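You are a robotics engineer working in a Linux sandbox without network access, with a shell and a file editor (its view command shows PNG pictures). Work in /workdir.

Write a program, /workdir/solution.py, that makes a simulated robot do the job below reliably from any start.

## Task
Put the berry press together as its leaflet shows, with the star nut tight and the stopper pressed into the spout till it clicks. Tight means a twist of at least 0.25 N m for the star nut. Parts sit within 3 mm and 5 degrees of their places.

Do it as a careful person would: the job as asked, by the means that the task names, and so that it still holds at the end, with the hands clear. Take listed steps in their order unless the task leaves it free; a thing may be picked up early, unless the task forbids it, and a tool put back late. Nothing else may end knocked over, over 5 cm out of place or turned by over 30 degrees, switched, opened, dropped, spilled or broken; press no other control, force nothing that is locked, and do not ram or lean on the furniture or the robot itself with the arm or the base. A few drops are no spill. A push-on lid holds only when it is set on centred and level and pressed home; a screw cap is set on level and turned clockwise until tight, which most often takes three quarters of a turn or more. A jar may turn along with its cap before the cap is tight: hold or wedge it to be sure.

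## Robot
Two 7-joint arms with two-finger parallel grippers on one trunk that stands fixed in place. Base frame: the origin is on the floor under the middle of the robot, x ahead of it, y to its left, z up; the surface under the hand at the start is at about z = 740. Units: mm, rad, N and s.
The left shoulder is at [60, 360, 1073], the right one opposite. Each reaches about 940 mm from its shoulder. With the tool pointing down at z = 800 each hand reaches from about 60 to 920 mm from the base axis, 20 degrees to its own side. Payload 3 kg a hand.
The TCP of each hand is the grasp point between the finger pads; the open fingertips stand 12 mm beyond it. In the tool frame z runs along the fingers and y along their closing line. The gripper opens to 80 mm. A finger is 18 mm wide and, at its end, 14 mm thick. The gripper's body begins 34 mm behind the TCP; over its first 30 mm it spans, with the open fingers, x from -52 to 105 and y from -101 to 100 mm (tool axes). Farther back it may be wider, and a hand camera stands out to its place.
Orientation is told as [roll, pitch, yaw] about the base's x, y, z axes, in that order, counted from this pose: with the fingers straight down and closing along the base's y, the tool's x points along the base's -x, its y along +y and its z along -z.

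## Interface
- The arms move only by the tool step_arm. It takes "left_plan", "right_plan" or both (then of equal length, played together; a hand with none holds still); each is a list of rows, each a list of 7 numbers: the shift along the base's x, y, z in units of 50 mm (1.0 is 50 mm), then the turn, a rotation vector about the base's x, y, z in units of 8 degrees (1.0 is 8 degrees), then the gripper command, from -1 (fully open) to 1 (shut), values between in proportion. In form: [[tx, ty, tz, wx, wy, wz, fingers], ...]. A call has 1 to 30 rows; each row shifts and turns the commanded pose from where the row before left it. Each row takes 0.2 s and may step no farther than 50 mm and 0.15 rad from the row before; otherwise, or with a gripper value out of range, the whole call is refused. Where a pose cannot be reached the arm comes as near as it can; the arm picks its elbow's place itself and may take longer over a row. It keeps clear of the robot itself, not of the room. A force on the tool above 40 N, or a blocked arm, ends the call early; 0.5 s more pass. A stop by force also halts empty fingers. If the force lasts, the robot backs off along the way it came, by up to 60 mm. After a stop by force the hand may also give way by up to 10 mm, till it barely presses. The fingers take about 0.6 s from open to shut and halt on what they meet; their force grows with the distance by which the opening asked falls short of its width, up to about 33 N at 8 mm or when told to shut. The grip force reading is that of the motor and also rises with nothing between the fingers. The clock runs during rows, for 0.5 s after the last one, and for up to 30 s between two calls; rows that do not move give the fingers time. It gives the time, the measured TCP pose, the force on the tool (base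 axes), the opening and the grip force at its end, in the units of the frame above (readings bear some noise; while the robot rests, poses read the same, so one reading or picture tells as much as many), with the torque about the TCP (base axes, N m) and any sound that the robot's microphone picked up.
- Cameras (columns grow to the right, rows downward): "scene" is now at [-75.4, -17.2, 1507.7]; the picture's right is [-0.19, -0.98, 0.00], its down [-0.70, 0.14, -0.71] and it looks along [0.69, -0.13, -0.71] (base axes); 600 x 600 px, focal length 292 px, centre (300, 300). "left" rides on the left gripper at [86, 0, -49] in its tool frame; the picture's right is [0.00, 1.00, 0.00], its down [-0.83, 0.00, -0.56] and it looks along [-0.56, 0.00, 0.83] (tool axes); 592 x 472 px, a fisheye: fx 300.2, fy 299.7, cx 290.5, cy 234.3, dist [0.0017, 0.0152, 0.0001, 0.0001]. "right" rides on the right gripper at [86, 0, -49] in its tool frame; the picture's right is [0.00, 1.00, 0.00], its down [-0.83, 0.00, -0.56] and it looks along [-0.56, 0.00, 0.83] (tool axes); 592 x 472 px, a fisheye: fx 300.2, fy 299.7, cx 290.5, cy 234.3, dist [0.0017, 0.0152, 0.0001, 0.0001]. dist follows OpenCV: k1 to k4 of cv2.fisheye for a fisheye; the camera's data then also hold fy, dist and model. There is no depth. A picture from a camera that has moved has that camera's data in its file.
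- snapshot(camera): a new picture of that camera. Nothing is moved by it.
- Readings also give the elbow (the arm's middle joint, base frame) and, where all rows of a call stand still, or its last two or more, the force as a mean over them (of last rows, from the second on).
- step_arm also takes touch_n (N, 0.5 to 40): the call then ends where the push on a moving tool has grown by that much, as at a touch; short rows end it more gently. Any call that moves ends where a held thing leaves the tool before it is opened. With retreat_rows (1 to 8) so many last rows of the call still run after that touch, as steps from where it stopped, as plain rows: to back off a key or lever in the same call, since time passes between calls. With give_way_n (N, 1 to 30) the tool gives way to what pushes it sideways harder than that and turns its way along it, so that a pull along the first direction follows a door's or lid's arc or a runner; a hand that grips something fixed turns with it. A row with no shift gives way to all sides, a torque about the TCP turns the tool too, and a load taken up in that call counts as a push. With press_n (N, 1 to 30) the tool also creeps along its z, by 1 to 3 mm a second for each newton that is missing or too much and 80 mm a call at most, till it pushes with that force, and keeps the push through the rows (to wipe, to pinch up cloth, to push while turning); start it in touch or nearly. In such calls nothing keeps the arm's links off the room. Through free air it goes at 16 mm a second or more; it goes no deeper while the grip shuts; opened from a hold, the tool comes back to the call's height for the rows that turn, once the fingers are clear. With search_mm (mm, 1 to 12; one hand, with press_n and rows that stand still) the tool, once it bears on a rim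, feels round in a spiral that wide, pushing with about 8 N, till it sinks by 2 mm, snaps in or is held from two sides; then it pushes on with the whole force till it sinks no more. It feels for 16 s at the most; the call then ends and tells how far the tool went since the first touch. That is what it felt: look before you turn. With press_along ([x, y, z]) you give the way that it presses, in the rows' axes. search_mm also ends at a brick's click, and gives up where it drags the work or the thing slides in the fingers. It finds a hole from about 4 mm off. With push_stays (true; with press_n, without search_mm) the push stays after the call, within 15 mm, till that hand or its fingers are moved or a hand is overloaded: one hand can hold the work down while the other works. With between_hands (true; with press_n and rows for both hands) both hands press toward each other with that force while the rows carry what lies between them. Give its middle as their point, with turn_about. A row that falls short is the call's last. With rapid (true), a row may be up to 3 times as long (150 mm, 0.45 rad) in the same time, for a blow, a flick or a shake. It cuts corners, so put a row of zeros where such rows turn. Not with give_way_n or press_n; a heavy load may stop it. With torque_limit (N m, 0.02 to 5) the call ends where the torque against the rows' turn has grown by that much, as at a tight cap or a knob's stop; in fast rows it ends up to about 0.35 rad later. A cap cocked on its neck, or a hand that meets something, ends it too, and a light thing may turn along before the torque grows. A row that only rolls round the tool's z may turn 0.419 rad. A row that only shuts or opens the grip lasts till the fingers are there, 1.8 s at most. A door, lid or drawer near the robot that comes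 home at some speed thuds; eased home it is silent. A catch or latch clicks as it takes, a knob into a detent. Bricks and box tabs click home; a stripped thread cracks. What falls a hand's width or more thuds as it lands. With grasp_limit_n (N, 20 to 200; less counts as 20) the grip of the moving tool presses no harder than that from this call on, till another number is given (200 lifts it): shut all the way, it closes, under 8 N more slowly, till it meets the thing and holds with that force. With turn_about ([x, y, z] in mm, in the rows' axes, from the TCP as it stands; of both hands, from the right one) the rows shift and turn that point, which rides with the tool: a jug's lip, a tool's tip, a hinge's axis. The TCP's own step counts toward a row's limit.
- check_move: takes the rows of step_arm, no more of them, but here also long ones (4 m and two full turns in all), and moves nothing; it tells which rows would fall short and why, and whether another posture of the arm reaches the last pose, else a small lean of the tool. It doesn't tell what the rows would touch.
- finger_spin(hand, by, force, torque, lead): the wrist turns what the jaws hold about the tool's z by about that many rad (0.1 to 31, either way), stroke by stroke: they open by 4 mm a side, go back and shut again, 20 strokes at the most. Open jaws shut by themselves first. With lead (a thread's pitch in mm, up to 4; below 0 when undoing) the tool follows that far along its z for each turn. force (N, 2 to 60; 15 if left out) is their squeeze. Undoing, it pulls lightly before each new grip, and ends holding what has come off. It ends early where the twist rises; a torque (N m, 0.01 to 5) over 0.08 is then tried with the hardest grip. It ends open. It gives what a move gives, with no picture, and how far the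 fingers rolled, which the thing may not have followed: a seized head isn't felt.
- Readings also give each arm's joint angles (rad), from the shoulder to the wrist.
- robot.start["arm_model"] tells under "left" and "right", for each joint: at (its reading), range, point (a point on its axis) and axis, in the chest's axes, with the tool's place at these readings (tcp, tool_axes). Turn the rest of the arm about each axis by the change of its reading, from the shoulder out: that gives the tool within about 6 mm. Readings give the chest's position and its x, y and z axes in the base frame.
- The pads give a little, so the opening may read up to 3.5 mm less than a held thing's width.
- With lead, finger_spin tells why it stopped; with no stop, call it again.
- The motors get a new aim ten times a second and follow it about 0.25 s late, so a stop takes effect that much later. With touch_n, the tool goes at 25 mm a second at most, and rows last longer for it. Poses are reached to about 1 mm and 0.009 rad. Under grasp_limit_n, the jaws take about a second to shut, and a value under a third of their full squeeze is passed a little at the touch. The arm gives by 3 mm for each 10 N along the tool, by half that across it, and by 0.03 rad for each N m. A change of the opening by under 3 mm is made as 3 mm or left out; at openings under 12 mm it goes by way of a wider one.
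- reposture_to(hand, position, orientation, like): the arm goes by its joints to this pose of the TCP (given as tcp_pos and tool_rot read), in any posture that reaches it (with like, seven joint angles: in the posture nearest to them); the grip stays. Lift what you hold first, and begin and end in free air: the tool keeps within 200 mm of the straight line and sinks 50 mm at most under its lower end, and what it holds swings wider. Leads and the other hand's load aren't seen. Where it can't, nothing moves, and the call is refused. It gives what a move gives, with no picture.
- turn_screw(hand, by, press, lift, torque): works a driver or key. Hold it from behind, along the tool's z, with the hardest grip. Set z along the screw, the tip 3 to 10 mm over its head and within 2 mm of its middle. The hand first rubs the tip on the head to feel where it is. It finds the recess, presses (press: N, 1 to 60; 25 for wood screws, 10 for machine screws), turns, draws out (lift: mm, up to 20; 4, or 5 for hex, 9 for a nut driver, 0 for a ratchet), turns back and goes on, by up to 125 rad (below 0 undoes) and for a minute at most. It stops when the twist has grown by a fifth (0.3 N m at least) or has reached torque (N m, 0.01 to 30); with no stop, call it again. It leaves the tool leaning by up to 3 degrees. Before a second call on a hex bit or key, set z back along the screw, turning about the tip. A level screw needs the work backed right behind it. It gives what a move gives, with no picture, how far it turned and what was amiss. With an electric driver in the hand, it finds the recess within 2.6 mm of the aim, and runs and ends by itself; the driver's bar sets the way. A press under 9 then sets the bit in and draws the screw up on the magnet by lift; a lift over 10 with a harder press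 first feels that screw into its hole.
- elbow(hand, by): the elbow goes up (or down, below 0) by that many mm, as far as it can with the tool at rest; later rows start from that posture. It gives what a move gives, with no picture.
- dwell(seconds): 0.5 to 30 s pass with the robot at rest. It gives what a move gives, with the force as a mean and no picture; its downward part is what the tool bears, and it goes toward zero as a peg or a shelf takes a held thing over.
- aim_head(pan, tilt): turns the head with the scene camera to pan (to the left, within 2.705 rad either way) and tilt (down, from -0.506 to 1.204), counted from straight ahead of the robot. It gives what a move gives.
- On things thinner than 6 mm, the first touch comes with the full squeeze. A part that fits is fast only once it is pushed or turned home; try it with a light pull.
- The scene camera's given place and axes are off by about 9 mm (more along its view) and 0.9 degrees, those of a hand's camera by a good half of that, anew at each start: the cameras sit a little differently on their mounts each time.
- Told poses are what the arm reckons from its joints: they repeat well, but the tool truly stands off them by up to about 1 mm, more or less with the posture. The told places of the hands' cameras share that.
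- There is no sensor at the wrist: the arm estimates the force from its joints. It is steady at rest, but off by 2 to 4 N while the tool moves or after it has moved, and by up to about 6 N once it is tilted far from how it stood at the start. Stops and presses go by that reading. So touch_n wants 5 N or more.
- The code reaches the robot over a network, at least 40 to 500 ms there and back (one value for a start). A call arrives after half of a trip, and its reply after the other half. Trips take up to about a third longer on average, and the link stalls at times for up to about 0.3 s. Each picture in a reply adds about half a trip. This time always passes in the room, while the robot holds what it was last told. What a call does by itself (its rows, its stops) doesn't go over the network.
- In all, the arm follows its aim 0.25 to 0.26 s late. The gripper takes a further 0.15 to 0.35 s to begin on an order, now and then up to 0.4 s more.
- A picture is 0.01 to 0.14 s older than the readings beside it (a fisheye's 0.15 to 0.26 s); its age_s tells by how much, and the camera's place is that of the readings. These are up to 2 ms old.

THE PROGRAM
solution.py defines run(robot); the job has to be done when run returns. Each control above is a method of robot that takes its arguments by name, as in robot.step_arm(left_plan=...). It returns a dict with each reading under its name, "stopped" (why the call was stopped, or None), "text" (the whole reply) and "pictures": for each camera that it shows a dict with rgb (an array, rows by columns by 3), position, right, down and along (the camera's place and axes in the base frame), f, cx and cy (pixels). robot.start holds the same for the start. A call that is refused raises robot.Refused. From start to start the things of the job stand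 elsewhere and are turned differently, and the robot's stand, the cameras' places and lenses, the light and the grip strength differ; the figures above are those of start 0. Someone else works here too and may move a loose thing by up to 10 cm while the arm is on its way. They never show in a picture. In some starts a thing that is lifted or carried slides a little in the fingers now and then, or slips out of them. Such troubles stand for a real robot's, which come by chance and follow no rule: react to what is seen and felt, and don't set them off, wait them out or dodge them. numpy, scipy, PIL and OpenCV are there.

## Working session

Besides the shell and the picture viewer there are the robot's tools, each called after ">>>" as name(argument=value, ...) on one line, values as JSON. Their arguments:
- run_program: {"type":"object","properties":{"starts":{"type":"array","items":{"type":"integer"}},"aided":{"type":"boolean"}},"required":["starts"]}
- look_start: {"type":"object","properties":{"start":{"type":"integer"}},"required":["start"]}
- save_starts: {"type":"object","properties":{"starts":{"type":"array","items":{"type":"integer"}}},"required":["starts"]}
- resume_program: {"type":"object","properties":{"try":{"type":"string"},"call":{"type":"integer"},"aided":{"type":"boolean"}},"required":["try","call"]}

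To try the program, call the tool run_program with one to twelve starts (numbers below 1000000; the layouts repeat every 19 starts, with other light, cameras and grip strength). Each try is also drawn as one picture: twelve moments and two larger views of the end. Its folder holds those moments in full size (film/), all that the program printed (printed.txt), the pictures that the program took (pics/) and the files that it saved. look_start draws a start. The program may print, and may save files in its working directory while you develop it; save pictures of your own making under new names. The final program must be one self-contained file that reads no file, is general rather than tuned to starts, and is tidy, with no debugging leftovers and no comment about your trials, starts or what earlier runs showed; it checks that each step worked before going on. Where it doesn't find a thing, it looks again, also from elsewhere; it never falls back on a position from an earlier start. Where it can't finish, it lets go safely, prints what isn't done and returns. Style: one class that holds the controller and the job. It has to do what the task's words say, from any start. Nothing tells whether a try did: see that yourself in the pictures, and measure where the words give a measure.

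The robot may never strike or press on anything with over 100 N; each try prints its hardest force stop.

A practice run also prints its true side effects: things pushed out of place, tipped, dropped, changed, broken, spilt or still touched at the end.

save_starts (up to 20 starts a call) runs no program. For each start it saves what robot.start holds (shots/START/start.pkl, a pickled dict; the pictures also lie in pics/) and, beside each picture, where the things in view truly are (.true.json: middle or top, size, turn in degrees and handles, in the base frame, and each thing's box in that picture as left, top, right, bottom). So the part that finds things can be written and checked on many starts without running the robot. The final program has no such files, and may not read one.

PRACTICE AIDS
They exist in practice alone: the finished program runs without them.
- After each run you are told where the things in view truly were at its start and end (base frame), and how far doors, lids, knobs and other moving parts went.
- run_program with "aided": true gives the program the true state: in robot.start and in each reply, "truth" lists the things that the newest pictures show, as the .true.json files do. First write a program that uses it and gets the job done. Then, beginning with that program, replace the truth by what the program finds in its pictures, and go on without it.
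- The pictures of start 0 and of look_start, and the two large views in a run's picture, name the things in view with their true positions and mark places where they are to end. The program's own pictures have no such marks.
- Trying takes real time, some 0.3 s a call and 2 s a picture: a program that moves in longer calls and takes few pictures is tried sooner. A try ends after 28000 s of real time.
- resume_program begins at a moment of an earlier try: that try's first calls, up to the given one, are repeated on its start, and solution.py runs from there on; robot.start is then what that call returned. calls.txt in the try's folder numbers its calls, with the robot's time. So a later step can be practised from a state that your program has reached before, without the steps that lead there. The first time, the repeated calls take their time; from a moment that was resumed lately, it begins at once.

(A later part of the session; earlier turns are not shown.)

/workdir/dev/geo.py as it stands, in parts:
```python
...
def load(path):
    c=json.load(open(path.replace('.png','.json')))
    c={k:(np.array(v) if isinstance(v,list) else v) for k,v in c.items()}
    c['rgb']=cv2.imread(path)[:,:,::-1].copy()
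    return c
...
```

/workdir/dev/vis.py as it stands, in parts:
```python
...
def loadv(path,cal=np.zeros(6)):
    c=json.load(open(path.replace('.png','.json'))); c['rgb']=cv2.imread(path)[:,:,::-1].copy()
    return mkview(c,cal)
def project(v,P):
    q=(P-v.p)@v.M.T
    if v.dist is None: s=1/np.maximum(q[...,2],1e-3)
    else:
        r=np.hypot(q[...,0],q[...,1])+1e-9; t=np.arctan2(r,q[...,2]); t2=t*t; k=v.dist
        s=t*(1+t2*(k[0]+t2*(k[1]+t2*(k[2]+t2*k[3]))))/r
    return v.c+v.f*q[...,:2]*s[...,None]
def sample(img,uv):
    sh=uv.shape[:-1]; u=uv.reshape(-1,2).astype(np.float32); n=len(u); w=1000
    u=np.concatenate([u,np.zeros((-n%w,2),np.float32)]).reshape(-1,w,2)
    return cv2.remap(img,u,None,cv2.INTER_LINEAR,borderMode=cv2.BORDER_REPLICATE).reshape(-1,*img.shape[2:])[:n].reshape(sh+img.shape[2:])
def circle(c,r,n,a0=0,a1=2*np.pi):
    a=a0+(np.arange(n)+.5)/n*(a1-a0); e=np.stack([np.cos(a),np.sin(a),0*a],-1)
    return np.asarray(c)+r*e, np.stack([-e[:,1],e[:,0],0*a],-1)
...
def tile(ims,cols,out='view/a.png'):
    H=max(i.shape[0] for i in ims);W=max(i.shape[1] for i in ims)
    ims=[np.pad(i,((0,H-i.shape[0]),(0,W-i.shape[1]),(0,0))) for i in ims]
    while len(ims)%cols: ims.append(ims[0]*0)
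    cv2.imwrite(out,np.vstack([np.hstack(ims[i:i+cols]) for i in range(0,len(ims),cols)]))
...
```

>>> resume_program(try="014_start0", call=358)

```text
start 0: the program ran to its end; ended at 826 s after 27 calls; force stops 0; side effects: bp stopper is still touched; picture: runs/016_start0/film.png
truly, at the start (base frame, mm): oak stave middle [639.0, 258.0, 796.0], turned -98.0 degrees; oak stave middle [633.0, 219.0, 796.0], turned -98.0 degrees; oak stave middle [627.0, 179.0, 796.0], turned -98.0 degrees; oak stave middle [622.0, 140.0, 796.0], turned -98.0 degrees; oak stave middle [681.0, 252.0, 796.0], turned -98.0 degrees; oak stave middle [675.0, 213.0, 796.0], turned -98.0 degrees; oak stave middle [669.0, 173.0, 796.0], turned -98.0 degrees; oak stave middle [663.0, 133.0, 796.0], turned -98.0 degrees; oak stave middle [722.0, 246.0, 796.0], turned -98.0 degrees; oak stave middle [716.0, 207.0, 796.0], turned -98.0 degrees; oak stave middle [710.0, 167.0, 796.0], turned -98.0 degrees; oak stave middle [705.0, 127.0, 796.0], turned -98.0 degrees; drain disc middle [462.0, -237.0, 750.0], turned 135.0 degrees; beech plunger middle [441.0, -451.0, 766.0], turned 154.0 degrees; basket hoop middle [663.0, -254.0, 749.0], turned 119.0 degrees; walnut spacer middle [665.0, -433.0, 751.0], turned -83.0 degrees
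truly, at the end (base frame, mm): oak stave middle [500.0, -60.0, 812.0], turned -90.0 degrees; oak stave middle [508.0, -90.0, 812.0], turned -60.0 degrees; oak stave middle [530.0, -112.0, 812.0], turned -31.0 degrees; oak stave middle [560.0, -120.0, 812.0], turned -180.0 degrees; oak stave middle [560.0, 0.0, 812.0], turned 180.0 degrees; oak stave middle [530.0, -8.0, 812.0], turned -150.0 degrees; oak stave middle [508.0, -30.0, 812.0], turned -121.0 degrees; oak stave middle [590.0, -112.0, 812.0], turned 30.0 degrees; oak stave middle [612.0, -90.0, 812.0], turned 60.0 degrees; oak stave middle [620.0, -60.0, 812.0], turned 90.0 degrees; oak stave middle [612.0, -30.0, 812.0], turned 120.0 degrees; drain disc middle [559.0, -60.0, 790.0], turned 135.0 degrees; beech plunger middle [560.0, -60.0, 827.0], turned 153.0 degrees; basket hoop middle [560.0, -59.0, 856.0], turned 119.0 degrees; walnut spacer middle [559.0, -60.0, 864.0], turned -82.0 degrees; walnut spacer middle [560.0, -61.0, 886.0], turned 116.0 degrees
p 794.3 [-0.1, 0.7, -0.6] 20.8 [] 
grip 794.3 [-0.2, -0.8, -1.8] 35.9 [] 
p 816.2 [-0.5, -1.2, -2.9] 35.9 [] 
grip 816.1 [-0.7, -1.2, -2.8] 0.0 [] 
down t 804.9 [449.8, -60.6, 806.7] [-0.002, -0.354, 0.0] F [-0.2, -0.4, -1.1] T [0.13, 0.18, 0.12] w 0.0 25.9 stop stopped in row 8 (left hand): the force on the tool changed by as much as was asked; the commanded pose now lies on the row's line, as far along as the tool got
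p 806.6 [-0.7, 0.8, 3.7] 0.0 [] 
p 806.5 [-0.9, 1.6, 5.8] 0.0 [] 
p 806.5 [-1.5, 2.3, 8.6] 0.0 [] 
p 806.3 [-1.2, 3.0, 12.5] 0.0 [] 
p 805.3 [-2.2, 4.5, 14.2] 0.0 ['heard: snap'] 
p 805.3 [-2.8, 5.7, 18.7] 0.0 [] 
p 805.3 [-3.3, 6.5, 21.3] 0.0 [] 
p 820.3 [0.0, -0.3, -3.2] 0.0 [] 
grip 820.7 [-0.3, -0.6, -2.9] 35.9 [] 
at [445.6 -60.1 791.5] t 818.0 [446.1, -59.8, 791.4] [-0.002, -0.354, 0.0] F [0.3, 0.6, -1.6] T [0.1, 0.16, 0.18] w 35.9 0.0 stop 
grip 791.9 [0.2, 0.4, -2.5] 20.8 [] 
p 791.9 [-0.1, -0.6, -7.7] 20.8 [] 
p 791.9 [-1.2, -0.9, -12.1] 20.8 [] 
p 791.9 [-2.0, -1.6, -18.1] 20.8 [] 
p 791.9 [-1.6, -2.3, -20.2] 20.8 [] 
p 800.0 [4.9, -1.2, -1.6] 20.8 ['heard: pop']
```

```bash
cd /workdir
ls runs/009_start0/pics | head -5; cat runs/009_start0/pics/$(ls runs/009_start0/pics | grep json | tail -1); echo; python3 - <<'E'
import sys,pickle,json; sys.path.insert(0,'dev')
from vis import *
np.set_printoptions(suppress=True,linewidth=200,precision=2)
cal=pickle.load(open('dev/cal0.pkl','rb'))
man={'nut':[(148,201),(866,244),(1471,262),(280,610),(779,604),(1335,548),(318,998),(877,870),(1392,856)],
'stopper':[(215,131),(889,288),(1504,275),(224,626),(848,639),(1459,591),(271,976),(744,944),(1388,991)],
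'washer':[(297,263),(826,238),(1432,252),(232,581),(843,587),(1457,625),(242,948),(857,996),(1486,976)]}
out={}
for s in range(1,10):
    d='runs/007_start%d/'%s; b=cal[s,'left'][:2]; T=json.load(open(f'shots/{s}/pics/000_scene.true.json'))['things']
    pts={}
    for k,L in man.items():
        u,v=L[s-1]; pts[k]=[(np.array([b[0]+500-2.5*(v%360),b[1]+800-2.5*(u%600),750]),{'nut':14,'stopper':3,'washer':12}[k])]
    for t in T:
        n=t['name'].split()[-1]; r,z={'stave':(2,846),'disc':(32,745),'plunger':(35,752),'hoop':(65,759),'spacer':(15,762)}[n]
        pts.setdefault(n,[]).append((np.array([*t['centre'][:2],z]),r))
    pts['base']=[(np.array([*b,780]),40)]
    for h in ('left','right'):
        for k in ('s0','s1'):
            v=loadv(d+h+'_'+k+'.png',cal[s,h][3:])
            X,Y=np.meshgrid(b[0]+np.arange(-240,220,10),b[1]+np.arange(-620,620,10)); P=np.stack([X,Y,0*X+740],-1).reshape(-1,3); P=P[np.linalg.norm(P-v.p,axis=1)<560]
            w=np.median(sample(v.img,project(v,P)),0)
            for n,L in pts.items():
                for c,r in L:
                    if np.hypot(*(c-v.p)[:2])>330: continue
                    q=np.log((np.median(sample(v.img,project(v,circle(c,r,24)[0])),0)+4)/(w+4))
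                    out.setdefault(n,[]).append([q.mean(),q[0]-q[1],q[2]-q[1]])
            out.setdefault('white',[]).append(w)
for n,L in out.items(): print(n,len(L),np.percentile(L,[2,20,50,80,98],axis=0).T.tolist() if 0 else ' | '.join(str(x) for x in np.percentile(L,[2,20,50,80,98],axis=0).T))
E
```

```text
000_left.json
000_left.png
000_right.json
000_right.png
000_scene.json
{"position": [631.8, -186.5, 923.8], "right": [-0.8629, -0.5053, -0.0005], "down": [-0.4171, 0.7119, 0.565], "along": [-0.2852, 0.4877, -0.8251], "f": 300.2, "cx": 290.5, "cy": 234.3, "fy": 299.7, "dist": [0.0017, 0.0152, 0.0001, 0.0001], "model": "fisheye", "age_s": 0.253}
nut 16 [-0.89 -0.83 -0.73 -0.52 -0.11] | [0.45 0.78 1.01 1.05 1.08] | [0.02 0.02 0.04 0.08 0.15]
washer 18 [-0.83 -0.74 -0.32  0.01  0.47] | [-0.06  0.03  0.18  0.22  0.23] | [-0.99 -0.95 -0.85 -0.37  0.01]
stave 204 [-0.56 -0.41 -0.31 -0.19 -0.1 ] | [0.14 0.18 0.19 0.21 0.22] | [-0.3  -0.28 -0.27 -0.23 -0.16]
white 36 [115.07 133.87 156.01 176.37 236.1 ] | [107.33 125.15 147.8  162.99 221.2 ] | [ 87.64 105.95 118.61 133.16 178.24]
stopper 17 [-1.66 -1.35 -1.13 -0.2   0.19] | [-0.07 -0.06 -0.04 -0.01 -0.01] | [0.02 0.04 0.14 0.17 0.22]
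base 27 [-0.96 -0.93 -0.88 -0.61 -0.51] | [-0.36 -0.35 -0.34 -0.3  -0.27] | [-0.08 -0.07 -0.05  0.02  0.05]
disc 18 [-0.42 -0.37 -0.19  0.17  0.49] | [-0.08 -0.06 -0.05 -0.04 -0.03] | [0.07 0.1  0.11 0.14 0.2 ]
hoop 17 [-0.42 -0.39 -0.27 -0.23 -0.21] | [-0.04 -0.04 -0.03 -0.03 -0.02] | [0.09 0.09 0.1  0.11 0.12]
spacer 13 [-1.05 -0.99 -0.93 -0.79 -0.72] | [0.17 0.17 0.2  0.22 0.23] | [-0.15 -0.13 -0.11 -0.05 -0.03]
plunger 17 [-0.31 -0.25 -0.22 -0.17 -0.12] | [0.09 0.1  0.11 0.12 0.13] | [-0.11 -0.1  -0.08 -0.05 -0.05]
```

```bash
cd /workdir; mkdir -p parts; cat > parts/1_geometry.py <<'E'
"""Puts the berry press together in the order of its leaflet.

Things are modelled as boxes and tubes. The same solids give the outlines that are fitted to the
pictures, tell what hides what, and keep the hands clear. Poses are 4 x 4 matrices in mm and rad.
"""
from types import SimpleNamespace

import cv2
import numpy as np
from scipy.spatial.transform import Rotation

DEG = np.pi / 180
UP = np.array([0.0, 0.0, 1.0])
TABLE = 740.0
HANDS = ("left", "right")
inv = np.linalg.inv
norm = np.linalg.norm


def frame(at=(0, 0, 0), turn=(0, 0, 0)):
    """A pose from a position and a rotation vector."""
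    pose = np.eye(4)
    pose[:3, :3] = Rotation.from_rotvec(turn).as_matrix()
    pose[:3, 3] = at
    return pose


def upright(x=0.0, y=0.0, z=0.0, yaw=0.0):
    return frame((x, y, z), (0, 0, yaw))


def carry(pose, points):
    return np.asarray(points) @ pose[:3, :3].T + pose[:3, 3]


def turn_of(pose):
    return Rotation.from_matrix(pose[:3, :3]).as_rotvec()


def yaw_of(pose):
    return np.arctan2(pose[1, 0], pose[0, 0])


def wrap(angle, period=2 * np.pi):
    return (angle + period / 2) % period - period / 2


def grid(xs, ys, z):
    x, y = np.meshgrid(xs, ys, indexing="ij")
    return np.stack([x, y, np.full(x.shape, z)], -1).astype(float)


def box(x, y, z, pose=np.eye(4)):
    """A box from its extents along the axes of a pose."""
    span = np.array([x, y, z], float)
    return SimpleNamespace(pose=pose @ frame(span.mean(1)), half=np.ptp(span, axis=1) / 2, bore=None, lobes=0)


def tube(radius, bore, z, x=0.0, y=0.0, lobes=0.0):
    """An upright tube; lobes is the height of six waves round its outside."""
    half = np.array([radius, radius, (z[1] - z[0]) / 2], float)
    return SimpleNamespace(pose=frame((x, y, np.mean(z))), half=half, bore=bore, lobes=lobes)


def placed(pose, solids):
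    return [SimpleNamespace(**{**vars(solid), "pose": pose @ solid.pose}) for solid in solids]


def clearance(solids, points):
    """The distance of each point from the nearest solid, negative inside."""
    nearest = np.full(points.shape[:-1], 1e3)
    for solid in solids:
        local = carry(inv(solid.pose), points)
        gap = np.abs(local) - solid.half
        if solid.bore is not None:
            radius = np.hypot(local[..., 0], local[..., 1])
            gap[..., 0] = np.maximum(radius - solid.half[0] - solid.lobes, (solid.bore or -1e3) - radius)
            gap[..., 1] = -1e3
        nearest = np.minimum(nearest, norm(np.maximum(gap, 0), axis=-1) + np.minimum(gap.max(-1), 0))
    return nearest


def hidden(solids, eye, points):
    """Tells which points lie behind a solid as seen from the eye."""
    covered = np.zeros(len(points), bool)
    for solid in solids:
        back = inv(solid.pose)
        start = carry(back, eye)
        ray = carry(back, points) - start + 1e-9
        half = solid.half - 0.2
        near, far = np.sort([(-half - start) / ray, (half - start) / ray], axis=0)
        enter, leave = np.maximum(near.max(1), 0), np.minimum(far.min(1), 1)
        if solid.bore is not None:
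            square = (ray[:, :2] ** 2).sum(1)
            middle = -ray[:, :2] @ start[:2] / square
            miss = start[:2] @ start[:2] - middle ** 2 * square
            outer, inner = (np.sqrt(np.maximum(radius ** 2 - miss, 0) / square)
                            for radius in (half[0] - solid.lobes, solid.bore and solid.bore + 0.2))
            enter, leave = np.maximum(enter, middle - outer), np.minimum(leave, middle + outer)
            leave[(enter >= middle - inner) & (leave <= middle + inner)] = -1
        covered |= leave > enter
    return covered


def line(start, end, spacing, shade=0):
    """Edge marks along a line: rows of point, direction and shade (1 where the right is brighter)."""
    start, way = np.array(start, float), np.subtract(end, start)
    count = max(2, round(norm(way) / spacing))
    points = start + way * (np.arange(count)[:, None] + 0.8) / (count + 0.6)
    return np.c_[points, np.tile([*way / norm(way), shade], (count, 1))]


def ring(radius, z, spacing, shade=0, x=0.0, lobes=0.0):
    """Edge marks round a level circle, counter-clockwise."""
    angle = np.linspace(0, 2 * np.pi, max(12, round(2 * np.pi * radius / spacing)), endpoint=False)
    circle = (radius + lobes * np.cos(6 * angle)) * np.exp(1j * angle)
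    way = np.roll(circle, -1) - np.roll(circle, 1)
    way /= abs(way)
    ones = np.ones_like(angle)
    return np.c_[x + circle.real, circle.imag, z * ones, way.real, way.imag, 0 * ones, shade * ones]


def carry_marks(pose, marks):
    return np.c_[carry(pose, marks[:, :3]), marks[:, 3:6] @ pose[:3, :3].T, marks[:, 6]]


def outline(solids, eye, spacing):
    """Edge marks on the edges and silhouettes of solids, hidden ones included."""
    found = []
    for solid in solids:
        half, marks = solid.half, []
        if solid.bore is None:
            for axis in range(3):
                for corner in ([1, 1, 1], [1, 1, -1], [1, -1, 1], [1, -1, -1]):
                    end = np.roll(corner, axis) * half
                    marks.append(line(end - 2 * half[axis] * np.eye(3)[axis], end, spacing))
        else:
            for z in (-half[2], half[2]):
                marks.append(ring(half[0], z, spacing, lobes=solid.lobes))
                if solid.bore:
                    marks.append(ring(solid.bore, z, spacing))
            x, y, _ = carry(inv(solid.pose), eye)
            if np.hypot(x, y) > half[0] and not solid.lobes:
                for side in (-1, 1):
                    rim = half[0] * np.exp(1j * (np.arctan2(y, x) + side * np.arccos(half[0] / np.hypot(x, y))))
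                    marks.append(line((rim.real, rim.imag, -half[2]), (rim.real, rim.imag, half[2]), spacing))
        found.append(carry_marks(solid.pose, np.concatenate(marks)))
    return np.concatenate(found)


def sample(image, pixels):
    """Interpolates an image at any array of pixel positions."""
    flat = pixels.reshape(-1, 2).astype(np.float32)
    rows = np.pad(flat, ((0, 1000 - len(flat) % 1000), (0, 0))).reshape(-1, 1000, 2)
    values = cv2.remap(image, rows, None, cv2.INTER_LINEAR)
    return values.reshape(-1, *image.shape[2:])[:len(flat)].reshape(pixels.shape[:-1] + image.shape[2:])


E
cat > parts/2_models.py <<'E'
# Each thing stands on z = 0 of its own frame. The base's spout points along its -x.
SPOUT = -114.0
SPINDLE_TOP = 183.7
SOCKETS = [upright(yaw=k * 30 * DEG) @ upright(60, 0, 22) for k in range(12)]
SLOTS = [upright(x, y, 6) for x in (-42, 0, 42) for y in (-60, -20, 20, 60)]
SHAPES = {
    "base": [tube(5.73, 0, (40, SPINDLE_TOP)), tube(99.75, 93.6, (0, 36)), tube(72, 0, (0, 39)),
             tube(14.8, 7.55, (0, 36), x=SPOUT), box((-14, 14), (-126, 126), (0, 14))],
    "disc": [tube(50, 6.4, (0, 5)), tube(13, 6.4, (5, 21))],
    "stave": [box((-6, 6), (-11, 11), (0, 100))],
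    "hoop": [tube(73, 57, (16, 19)), tube(73, 68, (0, 16))],
    "plunger": [tube(48.7, 6.4, (0, 12)), tube(17, 6.4, (12, 52))],
    "spacer": [tube(23, 7.5, (0, 22))],
    "washer": [tube(18, 6.6, (0, 5))],
    "nut": [tube(24.7, 6.4, (13, 25.5), lobes=2.2), tube(14, 6.4, (0, 13))],
    "stopper": [tube(11, 0, (10, 26)), tube(6.5, 0, (0, 10))],
    "rack": [box((-66, 66), (-90, 90), (0, 24))],
    "block": [box((-24, 24), (-30, 30), (0, 5)), box((-24, 24), (-11, 11), (5, 15))],
    "leaflet": [box((0, 3), (-210, 210), (0, 297), frame(turn=(0, 20 * DEG, 0))), box((0, 194), (-207, 207), (0, 3))],
}
# Mean and spread of log brightness, log red / green and log blue / green, against the table top.
COLOURS = {
    "base": ((-0.85, -0.33, -0.03), (0.5, 0.14, 0.15)),
    "disc": ((-0.2, -0.05, 0.12), (0.6, 0.06, 0.06)),
    "stave": ((-0.35, 0.19, -0.26), (0.4, 0.07, 0.09)),
    "hoop": ((-0.2, -0.03, 0.11), (0.5, 0.05, 0.05)),
    "plunger": ((-0.22, 0.11, -0.08), (0.3, 0.045, 0.08)),
    "spacer": ((-0.93, 0.2, -0.11), (0.3, 0.09, 0.12)),
    "washer": ((-0.3, 0.18, -0.85), (0.7, 0.14, 0.3)),
    "nut": ((-0.7, 0.95, 0.05), (0.6, 0.35, 0.25)),
    "stopper": ((-1.5, -0.04, 0.14), (0.45, 0.12, 0.16)),
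}
CAMERA = np.array([[0, -0.8267, -0.5627, 86], [1, 0, 0, 0], [0, -0.5627, 0.8267, -49], [0, 0, 0, 1]])
TOOL_DOWN = np.diag([-1.0, 1.0, -1.0, 1.0])


def base_marks():
    """The sharp edges on top of the base: sockets, collar, rim and spout."""
    corners = [(-6.6, -11.55, 17.5), (6.6, -11.55, 17.5), (6.6, 11.55, 17.5), (-6.6, 11.55, 17.5)]
    socket = [line(corners[k - 1], corners[k], 4.5, 1) for k in range(4)]
    socket.append(line((11.5, -17, 18.3), (11.5, 17, 18.3), 6, -1))
    marks = [carry_marks(pose, np.concatenate(socket)) for pose in SOCKETS]
    marks += [ring(99.75, 36, 5), ring(93.6, 36, 5, 1), ring(14.8, 36, 4, x=SPOUT), ring(7.55, 36, 3, 1, x=SPOUT)]
    return np.concatenate(marks)


def fingers(opening):
    """Both fingers in the tool frame: each a pad and a shank that slants outward."""
    one = [box((-9, 9), (0, 14), (-9, 12)), box((-10, 10), (-7, 7), (-34, 0), frame((0, 9, -7), (30 * DEG, 0, 0)))]
    return [solid for yaw in (0, np.pi) for solid in placed(upright(yaw=yaw) @ upright(y=opening / 2), one)]


def hand(opening):
    """Fingers, palm, plug, camera, its bracket and the wrist in the tool frame."""
    return fingers(opening) + [
        box((-20, 20), (-102, 102), (-62, -34)), box((-32, 32), (-102, 102), (-100, -62)),
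        box((-52, -20), (-15, 15), (-75, -45)), box((-22, 22), (-21, 21), (-25, 0), CAMERA),
        box((20, 90), (-20, 20), (-100, -75)), tube(55, 0, (-270, -100))]


BASE_MARKS = base_marks()


E
cat > parts/4_vision.py <<'E'
    # ------------------------------------------------------------------ pictures

    def look(self, camera):
        """Takes a picture and prepares it for the search by colour and by edges."""
        picture = self.robot.snapshot(camera=camera)["pictures"][camera]
        told = np.eye(4)
        axes = np.transpose([picture["right"], picture["down"], picture["along"]])
        told[:3, :3], told[:3, 3] = Rotation.from_matrix(axes).as_matrix(), picture["position"]
        image = cv2.GaussianBlur(np.asarray(picture["rgb"], np.float32), (0, 0), 0.6)
        view = SimpleNamespace(
            camera=camera, told=told, tool=told @ inv(CAMERA),
            focal=np.array([picture["f"], picture.get("fy", picture["f"])]),
            centre=np.array([picture["cx"], picture["cy"]]),
            fisheye=picture["dist"] if picture.get("model") == "fisheye" else None)
        view.mask = self.open_pixels(view, image.shape[:2])
        table = self.table_colour(view, image)
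        view.image = image * np.float32(150 / table.mean())
        logs = np.log((image + 4) / (table + 4)).astype(np.float32)
        view.colour = np.dstack([logs.mean(2), logs[..., 0] - logs[..., 1], logs[..., 2] - logs[..., 1]])
        across, down = (cv2.Sobel(view.image, -1, dx, 1 - dx) / 8 for dx in (1, 0))
        tensor = np.dstack([(across ** 2 - down ** 2).mean(2), (2 * across * down).mean(2)])
        strength = (across ** 2 + down ** 2).mean(2)
        view.grain = tensor * (view.mask / (strength + 12))[..., None]
        return view

    def open_pixels(self, view, size):
        """The pixels that show the room, not the hand itself or the corners of the lens."""
        mask = np.zeros(size, np.float32)
        mask[3:-3, 3:-3] = 1
        if view.camera in HANDS:
            rows, columns = np.indices(size)
            mask[np.hypot(columns - view.centre[0], rows - view.centre[1]) > 315] = 0
            mask[rows > 432 - 0.0006 * (columns - view.centre[0]) ** 2] = 0
            for solid in placed(view.tool, fingers(self.width(view.camera))):
                hull = cv2.convexHull(self.project(view, outline([solid], UP, 4)[:, :3]).astype(np.int32))
                cv2.fillConvexPoly(mask, hull, 0)
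                cv2.polylines(mask, [hull], True, 0, 11)
        return mask

    def table_colour(self, view, image):
        """The colour of the bare table top near the camera, which stands for the light."""
        points = carry(self.bench, grid(range(-200, 200, 15), range(-500, 500, 15), 0).reshape(-1, 3))
        pixels = self.project(view, points)
        shown = sample(view.mask, pixels) > 0.9
        if shown.sum() > 100:
            nearest = np.argsort(norm(points[shown] - view.told[:3, 3], axis=1))[:900]
            colours = sample(image, pixels[shown][nearest])
            self.light[view.camera] = np.median(colours[colours.sum(1) >= np.quantile(colours.sum(1), 0.3)], axis=0)
        return self.light[view.camera]

    def eye(self, view):
        return view.told @ self.mount[view.camera]

    def project(self, view, points):
        seen = carry(inv(self.eye(view)), points)
        if view.fisheye is None:
            scale = 1 / np.maximum(seen[..., 2], 1e-3)
        else:
            radius = np.hypot(seen[..., 0], seen[..., 1]) + 1e-9
            angle = np.arctan2(radius, seen[..., 2])
            scale = angle * np.polyval([*view.fisheye[::-1], 1], angle * angle) / radius
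        return view.centre + view.focal * seen[..., :2] * scale[..., None]

    # ------------------------------------------------------------------ finding things

    def marks(self, view, solids, pose, others=()):
        """The edge marks of a thing that this view can show, in the thing's frame."""
        eye = carry(inv(pose), self.eye(view)[:3, 3])
        spacing = max(2.0, norm(eye - solids[0].pose[:3, 3]) / 70, max(solid.half.max() for solid in solids) / 25)
        if solids is SHAPES["base"]:
            marks = np.concatenate([BASE_MARKS, outline(solids[:1], eye, 6)])
        else:
            marks = outline(solids, eye, spacing)
        marks = marks[sample(view.mask, self.project(view, carry(pose, marks[:, :3]))) > 0.9]
        return marks[~hidden([*solids, *placed(inv(pose), others)], eye, marks[:, :3])]

    def likeness(self, views, solids, pose, shifts=np.zeros((1, 3)), others=()):
        """How well the pictures' edges follow a thing's outline (0 to 1), for each shift of its pose."""
        total, count = np.zeros(len(shifts)), 10
        for view in views:
            marks = carry_marks(pose, self.marks(view, solids, pose, others))
            way = self.project(view, marks[:, :3] + marks[:, 3:6]) - self.project(view, marks[:, :3])
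            double = 2 * np.arctan2(way[:, 1], way[:, 0])
            grain = sample(view.grain, self.project(view, marks[:, :3] + shifts[:, None]))
            total -= grain[..., 0] @ np.cos(double) + grain[..., 1] @ np.sin(double)
            count += len(marks)
        return total / count

    def scan(self, views, solids, poses, reach, step, others=()):
        """The best of these poses, each tried at level shifts of up to reach."""
        steps = step * np.arange(-(reach // step), reach // step + 1)
        shifts = grid(steps, steps, 0).reshape(-1, 3)
        scores = np.array([self.likeness(views, solids, pose, shifts, others) for pose in poses])
        best, shift = np.unravel_index(scores.argmax(), scores.shape)
        return frame(shifts[shift]) @ poses[best]

    def match(self, view, solids, pose, reach, others=()):
        """Pairs each edge mark with the picture's edge beside it, up to reach pixels away."""
        marks = self.marks(view, solids, pose, others)
        pixels = self.project(view, carry(pose, marks[:, :3]))
        along = self.project(view, carry(pose, marks[:, :3] + 0.3 * marks[:, 3:6])) - pixels
        along /= norm(along, axis=1, keepdims=True) + 1e-9
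        across = np.c_[-along[:, 1], along[:, 0]]
        steps = np.arange(-reach - 1.5, reach + 1.6, 0.5)
        strips = pixels[:, None] + steps[:, None] * across[:, None]
        profile = sum(sample(view.image, strips + side * along[:, None]) for side in (-1, 0, 1)) / 3
        rise, shade = profile[:, 2:] - profile[:, :-2], marks[:, 6:]
        slope = np.where(shade == 0, norm(rise, axis=2) / 3 ** 0.5, np.maximum(rise.mean(2) * shade, 0))
        before, peak, after = slope[:, :-2], slope[:, 1:-1], slope[:, 2:]
        merit = np.sqrt(peak) * (peak >= before) * (peak > after) * np.exp(-0.5 * (steps[2:-2] / reach) ** 2)
        best = np.arange(len(marks)), merit.argmax(1)
        offset = steps[2:-2][best[1]] + (before - after)[best] / np.minimum(4 * (before - 2 * peak + after)[best], -1e-6)
        weight = np.clip((peak[best] - 1) / 4, 0, 1) * (merit[best] > 0)
        return SimpleNamespace(view=view, points=marks[:, :3], across=across, weight=weight,
                               pixels=pixels + np.where(weight > 0, offset, 0)[:, None] * across)

    def fit(self, views, solids, pose, spread, reaches=(4, 3, 2, 1.5), others=(), pivot=None, seeds=None):
        """Fits a pose to the pictures' edges.

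        spread tells how far it may shift (mm) and turn (degrees) about the pivot. With seeds, the
        pose as each view sees it alone, the camera's mount is fitted too.
        """
        pivot, camera = pose if pivot is None else pivot, views[0].camera
        spread = np.array([*spread, 8, 8, 8, 1, 1, 1] if seeds else spread, float)
        spread *= np.resize([1, 1, 1, DEG, DEG, DEG], len(spread))
        free, state = np.flatnonzero(spread), np.zeros(len(spread))

        def pose_at(values):
            if seeds:
                self.mount[camera] = frame(values[6:9], values[9:])
            return pivot @ frame(values[:3], values[3:6]) @ inv(pivot) @ pose

        def errors(values):
            moved = pose_at(values)
            return np.concatenate([((self.project(pair.view, carry(moved, pair.points)) - pair.pixels)
                                    * pair.across).sum(1) for pair in pairs])

        for turn, reach in enumerate(reaches):
            guesses = seeds if seeds and not turn else [pose_at(state)] * len(views)
            pairs = [self.match(view, solids, guess, reach, others) for view, guess in zip(views, guesses)]
            weight, error = np.concatenate([pair.weight for pair in pairs]), errors(state)
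            slopes = np.transpose([(errors(state + 0.01 * spread * np.eye(len(state))[k]) - error) / 0.01 for k in free])
            change, trust = np.zeros(len(free)), weight
            for _ in range(8):
                change = -np.linalg.solve(slopes.T @ (slopes * trust[:, None]) + np.eye(len(free)),
                                          slopes.T @ (trust * error) + state[free] / spread[free])
                trust = weight / (1 + (3 * (error + slopes @ change) / reach) ** 2)
            state[free] += change * spread[free]
        return pose_at(state)

    def tint(self, views, name, points):
        """How much the pictures show a thing's colour at these points (0 to 1)."""
        mean, spread = COLOURS[name]
        total, count = np.zeros(points.shape[:-1]), 1e-3
        for view in views:
            pixels, ray = self.project(view, points), self.eye(view)[:3, 3] - points
            weight = (sample(view.mask, pixels) > 0.9) * (ray[..., 2] / norm(ray, axis=-1)) ** 4
            total += weight * np.exp(-0.5 * (((sample(view.colour, pixels) - mean) / spread) ** 2).sum(-1))
            count += weight
        return total / count

    def spots(self, views, name, solids, centre, reach, count=4, barred=()):
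        """Places round centre where the colours look most like the thing seen from above."""
        step = 3.0
        points = carry(frame(centre), grid(*(np.arange(-span, span + 1, step) for span in reach), 0))
        top = max(solids, key=lambda solid: solid.half[0])
        height, radius = top.pose[2, 3] + top.half[2], top.half[0]
        span = step * np.arange(-((radius + 14) // step), (radius + 14) // step + 1)
        out = norm(grid(span, span, 0), axis=-1)
        face, beside = (out < radius - 1) & (out >= (top.bore or 0)), (out > radius + 5) & (out < radius + 14)
        if (top.bore or 0) > 20:
            beside |= out < top.bore - 8
        score = cv2.filter2D(self.tint(views, name, points + height * UP), -1, face / face.sum() - beside / beside.sum())
        score[clearance(barred, points + 2 * UP) < 0.7 * radius] = 0
        found = []
        while len(found) < count and score.max() > 0.1:
            best = np.unravel_index(score.argmax(), score.shape)
            found.append((points[best], score[best]))
            score[norm(points - points[best], axis=-1) < 1.5 * radius] = 0
        return found

E
cat > dev/off.py <<'E'
import sys,json,pickle,time,glob; sys.path.insert(0,'dev')
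import numpy as np, cv2
np.set_printoptions(suppress=True,linewidth=200,precision=2)
src=''.join(open('parts/'+f).read() for f in ('1_geometry.py','2_models.py'))+'''
class Off:
    def __init__(s):
        s.mount={c:np.eye(4) for c in ('left','right','scene')}; s.light={c:np.full(3,150.) for c in s.mount}; s.bench=upright(560,0,TABLE); s.robot=s; s.w=80
    def width(s,h): return s.w
    def snapshot(s,camera):
        c=json.load(open(s.path.replace('.png','.json'))); c['rgb']=cv2.imread(s.path)[:,:,::-1].copy(); return {'pictures':{camera:c}}
    def load(s,path,cam,w=80):
        s.path=path; s.w=w; return s.look(cam)
'''+open('parts/4_vision.py').read()
exec(src)
def xyz(p): return np.r_[p[:3,3],yaw_of(p)/DEG]
def draw(o,v,items,s=3,pad=15,gain=1.0,others=(),full=False):
    uv=np.concatenate([o.project(v,carry(p,o.marks(v,so,p,others)[:,:3])) for so,p in items]) if items else np.zeros((0,2))
    if full or not len(uv): lo=np.zeros(2,int); hi=np.array(v.image.shape[1::-1])
    else: lo=np.maximum(uv.min(0)-pad,0).astype(int); hi=np.minimum(uv.max(0)+pad,v.image.shape[1::-1]).astype(int)
    im=v.image*(0.75+0.25*v.mask[...,None])
    im=(255*np.clip(im[lo[1]:hi[1],lo[0]:hi[0],::-1]/200.*gain,0,1)**.8).astype(np.uint8)
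    if s>20: s=s/max(im.shape[:2])
    im=cv2.resize(im,None,fx=s,fy=s,interpolation=cv2.INTER_CUBIC)
    for p in (uv-lo+.5)*s-.5: cv2.circle(im,tuple(int(round(x*4)) for x in p),4,(255,255,0),-1,cv2.LINE_AA,2)
    return cv2.rotate(im,cv2.ROTATE_180) if v.camera!='scene' else im
from vis import tile
E
cat > dev/u1.py <<'E'
from off import *
old=pickle.load(open('dev/cal0.pkl','rb')); out={}
for s in range(10):
    o=Off(); d='runs/007_start%d/'%s; t=time.time()
    v=o.load(d+'scene.png','scene'); sp=o.spots([v],'base',[tube(99,0,(0,36))],(560,0,TABLE),(400,500)); c=sp[0][0]; o.bench=frame(c)
    for h in HANDS:
        vs=[o.load(d+h+'_%s.png'%k,h) for k in 'c0 c1 c2 c3 c4 s0 s1'.split()]
        seeds=[]
        for v in vs:
            p=o.spots([v],'base',[tube(99,0,(0,36))],c,(170,170),1)[0][0]
            p=o.scan([v],SHAPES['base'],[upright(*p,a*DEG) for a in range(-12,13,3)],12,2); seeds.append(o.fit([v],SHAPES['base'],p,(10,10,10,1,1,3)))
        B=o.fit(vs,SHAPES['base'],upright(*seeds[0][:2,3],TABLE,yaw_of(seeds[0])),(30,30,0,0,0,5),(2,5,4,3,2,1.5,1.5),seeds=seeds)
        m=o.mount[h]; out[s,h]=(B,m)
        print(s,h,c[:2],round(sp[0][1],2),xyz(B),m[:3,3],-turn_of(m)*1000,'old',old[s,h],np.array([o.likeness([v],SHAPES['base'],B)[0] for v in vs]))
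    if s==0: tile([draw(o,v,[(SHAPES['base'],B)],s=1,full=True) for v in vs[1:]],3); print(time.time()-t)
pickle.dump(out,open('dev/cal1.pkl','wb'))
E
python3 dev/u1.py
```

```text
0 left [541. -47.] 0.48 [559.29 -60.31 740.    -0.  ] [3.03 2.58 7.13] [ 11.12   4.96 -12.52] old [559.3  -60.31   0.14   3.03   2.59   7.12  11.09   4.97 -12.42] [0.81 0.8  0.8  0.84 0.82 0.79 0.83]
0 right [541. -47.] 0.48 [559.54 -58.95 740.     0.08] [5.11 4.96 2.68] [-3.19 -4.58 -0.21] old [559.54 -58.95   1.22   5.11   4.96   2.67  -3.16  -4.57  -0.22] [0.84 0.83 0.8  0.84 0.83 0.73 0.8 ]
5.5178749561309814
1 left [574. 133.] 0.53 [609.6  138.48 740.     0.03] [-1.26  7.61 -2.38] [ 1.83 -3.48 -0.41] old [609.6  138.47   0.44  -1.23   7.55  -2.35   2.03  -3.31  -0.46] [0.59 0.81 0.38 0.83 0.79 0.55 0.86]
1 right [574. 133.] 0.53 [609.46 140.75 740.     0.04] [1.66 1.06 8.44] [ 8.8  -1.07  0.22] old [609.44 140.77   0.69   1.66   1.11   8.45   8.54  -1.1    0.13] [0.82 0.47 0.78 0.83 0.74 0.74 0.79]
2 left [493.  79.] 0.53 [511.26  89.28 740.    -0.3 ] [7.57 1.34 6.88] [  4.25   0.82 -19.41] old [511.25  89.28  -5.2    7.57   1.36   6.88   4.17   0.83 -19.22] [0.79 0.77 0.77 0.84 0.76 0.77 0.84]
2 right [493.  79.] 0.53 [509.81  89.65 740.     0.1 ] [-2.2   1.43 -7.91] [-0.15  1.1   3.1 ] old [509.81  89.65   1.77  -2.24   1.38  -7.9    0.04   0.96   3.12] [0.78 0.77 0.74 0.78 0.75 0.67 0.74]
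3 left [508. 142.] 0.51 [511.08 139.79 740.     0.02] [-5.42 -1.12  3.35] [-3.58  3.39  9.78] old [511.07 139.79   0.24  -5.41  -1.16   3.35  -3.46   3.43   9.72] [0.8  0.8  0.77 0.87 0.79 0.81 0.86]
3 right [508. 142.] 0.51 [510.22 139.03 740.    -0.01] [ 3.31 -1.71  7.5 ] [3.57 2.05 2.71] old [510.23 139.03  -0.11   3.29  -1.77   7.52   3.78   1.95   2.75] [0.81 0.81 0.78 0.81 0.8  0.71 0.77]
4 left [538.   4.] 0.49 [559.79 -11.32 740.    -0.28] [-3.37 -1.33 -3.39] [ 2.1   0.1  -5.32] old [559.78 -11.34  -4.76  -3.39  -1.28  -3.44   1.97  -0.01  -4.94] [0.78 0.8  0.72 0.84 0.71 0.75 0.8 ]
4 right [538.   4.] 0.49 [559.21 -11.05 740.     0.04] [ 2.07  0.75 -4.95] [  6.45 -10.51   1.02] old [559.2  -11.05   0.39   2.07   0.81  -4.95   6.22 -10.45   0.88] [0.29 0.81 0.8  0.79 0.72 0.74 0.8 ]
5 left [451.  22.] 0.57 [460.6   40.5  740.     0.13] [-1.33 -0.52 -8.07] [-4.79 -1.65  3.9 ] old [460.6   40.5    2.07  -1.31  -0.54  -8.05  -4.7   -1.59   3.94] [0.8  0.77 0.76 0.86 0.79 0.8  0.85]
5 right [451.  22.] 0.57 [460.57  39.16 740.    -0.09] [-1.05 -0.82  2.19] [11.86  8.72 -2.11] old [460.57  39.16  -1.61  -1.03  -0.77   2.19  11.71   8.77  -2.08] [0.81 0.77 0.79 0.83 0.79 0.67 0.78]
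6 left [502.  43.] 0.49 [510.82  40.51 740.    -0.04] [-3.11  3.54  9.2 ] [  1.9    5.73 -18.58] old [510.81  40.51  -0.54  -3.14   3.56   9.18   1.86   5.64 -18.58] [0.82 0.82 0.8  0.87 0.84 0.82 0.85]
6 right [502.  43.] 0.49 [509.66  39.28 740.     0.02] [-2.22  1.93 -4.28] [-1.27 -6.82  2.44] old [509.66  39.29   0.27  -2.2    1.95  -4.29  -1.28  -6.75   2.45] [0.83 0.83 0.8  0.84 0.83 0.75 0.78]
7 left [463.  67.] 0.52 [459.29  39.5  740.    -0.15] [ 3.05  2.51 -8.94] [ 5.09  2.5  -0.32] old [459.29  39.51  -2.51   3.     2.51  -8.96   5.09   2.35  -0.39] [0.81 0.79 0.8  0.85 0.8  0.72 0.85]
7 right [463.  67.] 0.52 [458.9   41.31 740.    -0.11] [-3.35 -0.96 -6.34] [ 4.96  7.37 -5.05] old [458.9   41.3   -1.86  -3.42  -0.99  -6.32   5.07   7.16  -4.96] [0.83 0.85 0.79 0.85 0.8  0.6  0.78]
8 left [505.  34.] 0.49 [510.66  40.5  740.     0.07] [ 2.7  -1.18 -5.53] [ 0.6  10.3   1.97] old [510.68  40.51   1.31   2.64  -1.14  -5.56   0.51  10.1    1.93] [0.75 0.76 0.75 0.84 0.76 0.75 0.82]
8 right [505.  34.] 0.49 [510.97  39.49 740.    -0.03] [ 3.19 -0.81  0.15] [3.1  4.09 1.65] old [510.97  39.5   -0.48   3.15  -0.81   0.16   3.14   3.96   1.61] [0.82 0.8  0.76 0.82 0.81 0.71 0.78]
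9 left [535.   1.] 0.48 [560.66 -10.48 740.    -0.1 ] [-2.05  0.67 -2.23] [-3.37 -2.38 -3.58] old [560.65 -10.48  -2.07  -2.02   0.57  -2.23  -3.01  -2.28  -3.58] [0.81 0.8  0.8  0.86 0.82 0.78 0.85]
9 right [535.   1.] 0.48 [560.13 -10.66 740.     0.05] [-0.63 -0.24  2.28] [-7.17 -2.63 -3.57] old [560.11 -10.65   0.76  -0.65  -0.26   2.26  -7.05  -2.71  -3.51] [0.8  0.8  0.77 0.81 0.8  0.69 0.74]
```

View /workdir/view/a.png

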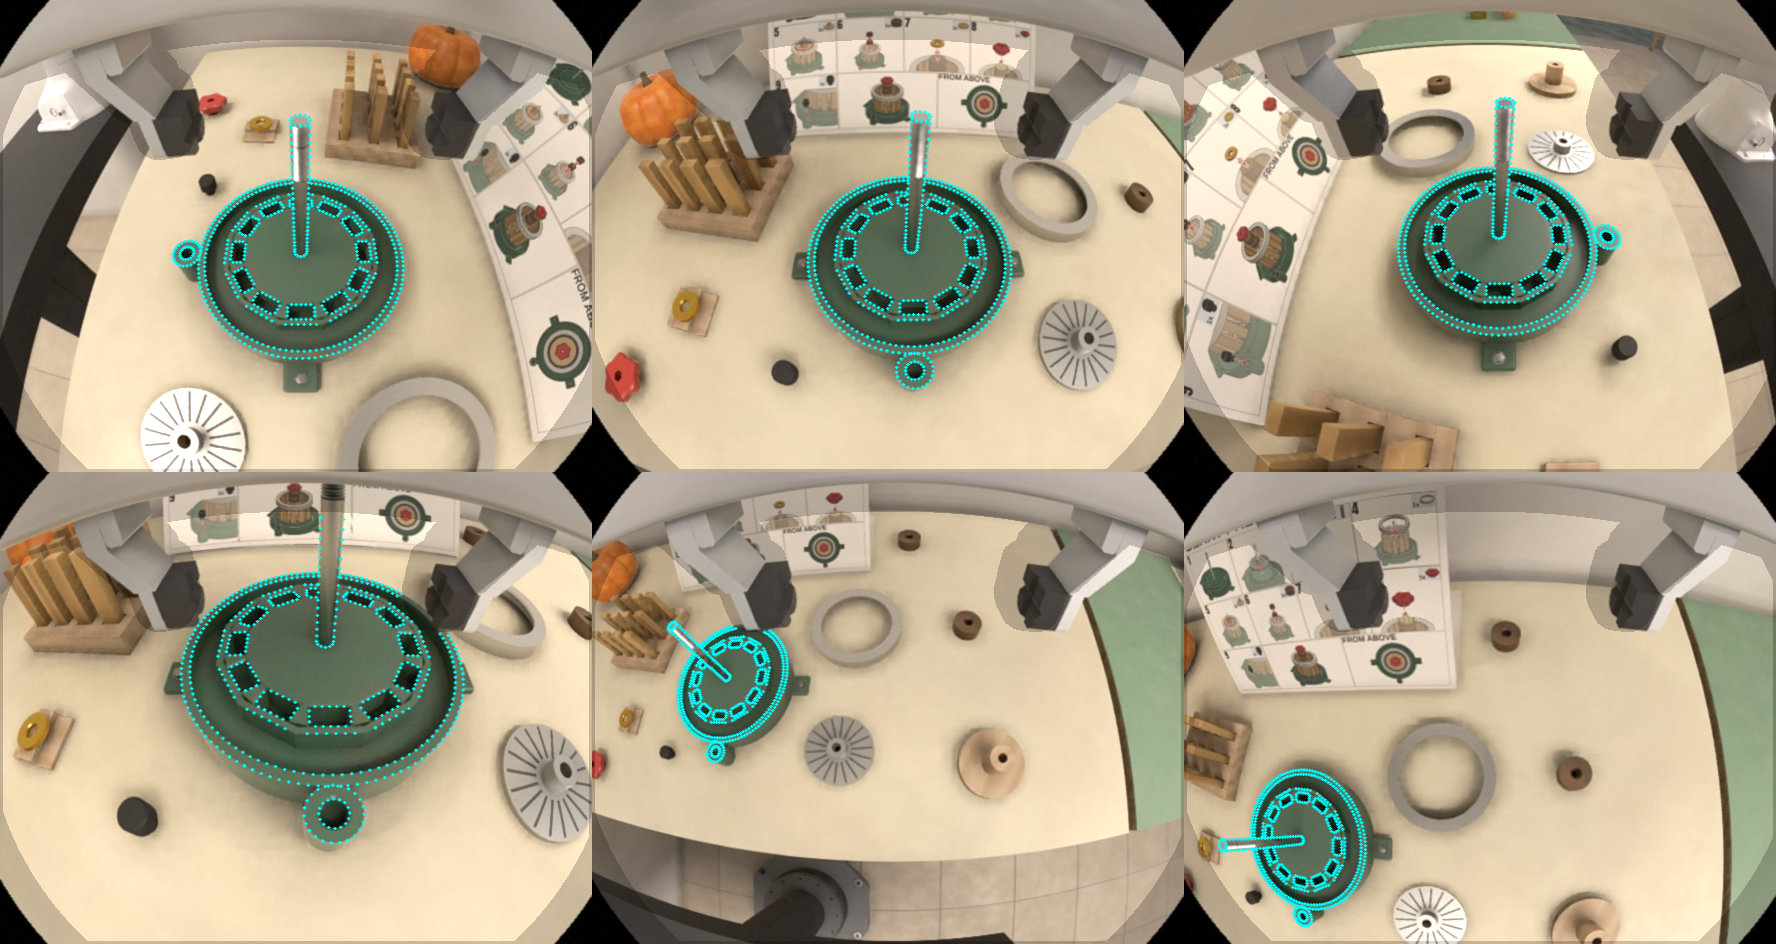

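```bash
cd /workdir; cat > dev/u2.py <<'E'
from off import *
cal=pickle.load(open('dev/cal1.pkl','rb')); ims=[]
for s,h,k in [(1,'left','c0'),(1,'left','c2'),(1,'left','s0'),(1,'right','c1'),(4,'right','c0'),(4,'right','c1')]:
    o=Off(); B,o.mount[h]=cal[s,h]; o.bench=B; v=o.load('runs/007_start%d/%s_%s.png'%(s,h,k),h)
    p=o.fit([v],SHAPES['base'],B,(5,5,5,0,0,1),(6,5,4,3,2,1.5)); print(s,h,k,xyz(p)-xyz(B),o.likeness([v],SHAPES['base'],p), json.load(open(o.path[:-3]+'json'))['age_s'],xyz(v.tool)); ims.append(draw(o,v,[(SHAPES['base'],B)],s=450))
tile(ims,3)
E
python3 dev/u2.py; head -30 runs/007_start1/calls.txt | tr '\n' ';'; tail -22 runs/007_start1/solution.py
```

```text
1 left c0 [ 0.93 -1.61  1.32 -0.02] [0.82] 0.248 [ 567.87  131.56 1026.31 -179.98]
1 left c2 [-2.08  0.24 -2.   -0.11] [0.81] 0.241 [507.98 133.98 971.52 179.52]
1 left s0 [-2.51  0.14 -1.07  0.15] [0.83] 0.234 [ 465.94  402.52 1080.27  179.93]
1 right c1 [ 0.3  -1.35 -1.73 -0.36] [0.81] 0.202 [585.65  56.37 972.81 -89.96]
4 right c0 [ 0.98  3.73  1.27 -0.07] [0.82] 0.248 [ 544.31    2.57 1025.32  179.89]
4 right c1 [-0.41  0.1  -0.34 -0.06] [0.83] 0.246 [560.56 -75.35 971.52 -89.89]
1 1.3 s step_arm;2 3.5 s step_arm;3 3.5 s snapshot;4 4.8 s step_arm;5 4.8 s snapshot;6 6.8 s step_arm;7 6.9 s snapshot;8 9.3 s step_arm;9 12.0 s step_arm;10 12.1 s snapshot;11 14.9 s step_arm;12 15.0 s snapshot;13 18.6 s step_arm;14 20.9 s step_arm;15 20.9 s snapshot;16 23.1 s step_arm;17 23.2 s snapshot;18 25.5 s step_arm;19 25.6 s snapshot;20 29.2 s step_arm;21 29.2 s snapshot;22 32.8 s step_arm;23 34.0 s step_arm;24 34.0 s snapshot;25 35.5 s step_arm;26 37.6 s step_arm;27 41.8 s step_arm;28 41.8 s snapshot;29 44.8 s step_arm;30 44.9 s snapshot;    R=rot(yaw,pitch); al=R@np.array([-0.5627,0,0.8267])
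    t=np.array(P)-al*dist-R@np.array([86,0,-49.])
    b.move(h,t,R,v=False); b.snap(h,name)
def run(robot):
    b=B(robot)
    b.move('left',[380,380,1120],rot(),v=False); b.move('right',[380,-380,1120],rot(),v=False)
    c=b.snap('scene','scene')['pictures']['scene']
    S,_=findbase(c); print(S); P=np.r_[S,781]
    for h,sg in (('left',1),('right',-1)):
        R=rot(0,15); off=R@np.array([86,0,-49.])
        b.move(h,np.r_[S[0]-190,S[1]+sg*270,1150]-off,R,v=False); b.snap(h,h+'_s0')
        b.move(h,np.r_[S[0]+50,S[1]+sg*270,1150]-off,R,v=False); b.snap(h,h+'_s1')
        b.move(h,[380,sg*380,1120],rot(),v=False)
    for h,sg in (('left',1),('right',-1)):
        look(b,h,P,330,h+'_c0',0,20)
        look(b,h,P,290,h+'_c1',60 if sg>0 else 90)
        look(b,h,P,290,h+'_c2',0)
        look(b,h,P,290,h+'_c3',-120 if sg>0 else -90)
        b.move(h,[S[0]-75,S[1],980],rot(),v=False)
        b.move(h,[S[0]-75,S[1],870],rot(),v=False); b.snap(h,h+'_c4')
        b.move(h,[S[0]-75,S[1],1000],rot(),v=False)
        b.move(h,[380,sg*380,1120],rot(),v=False)
```

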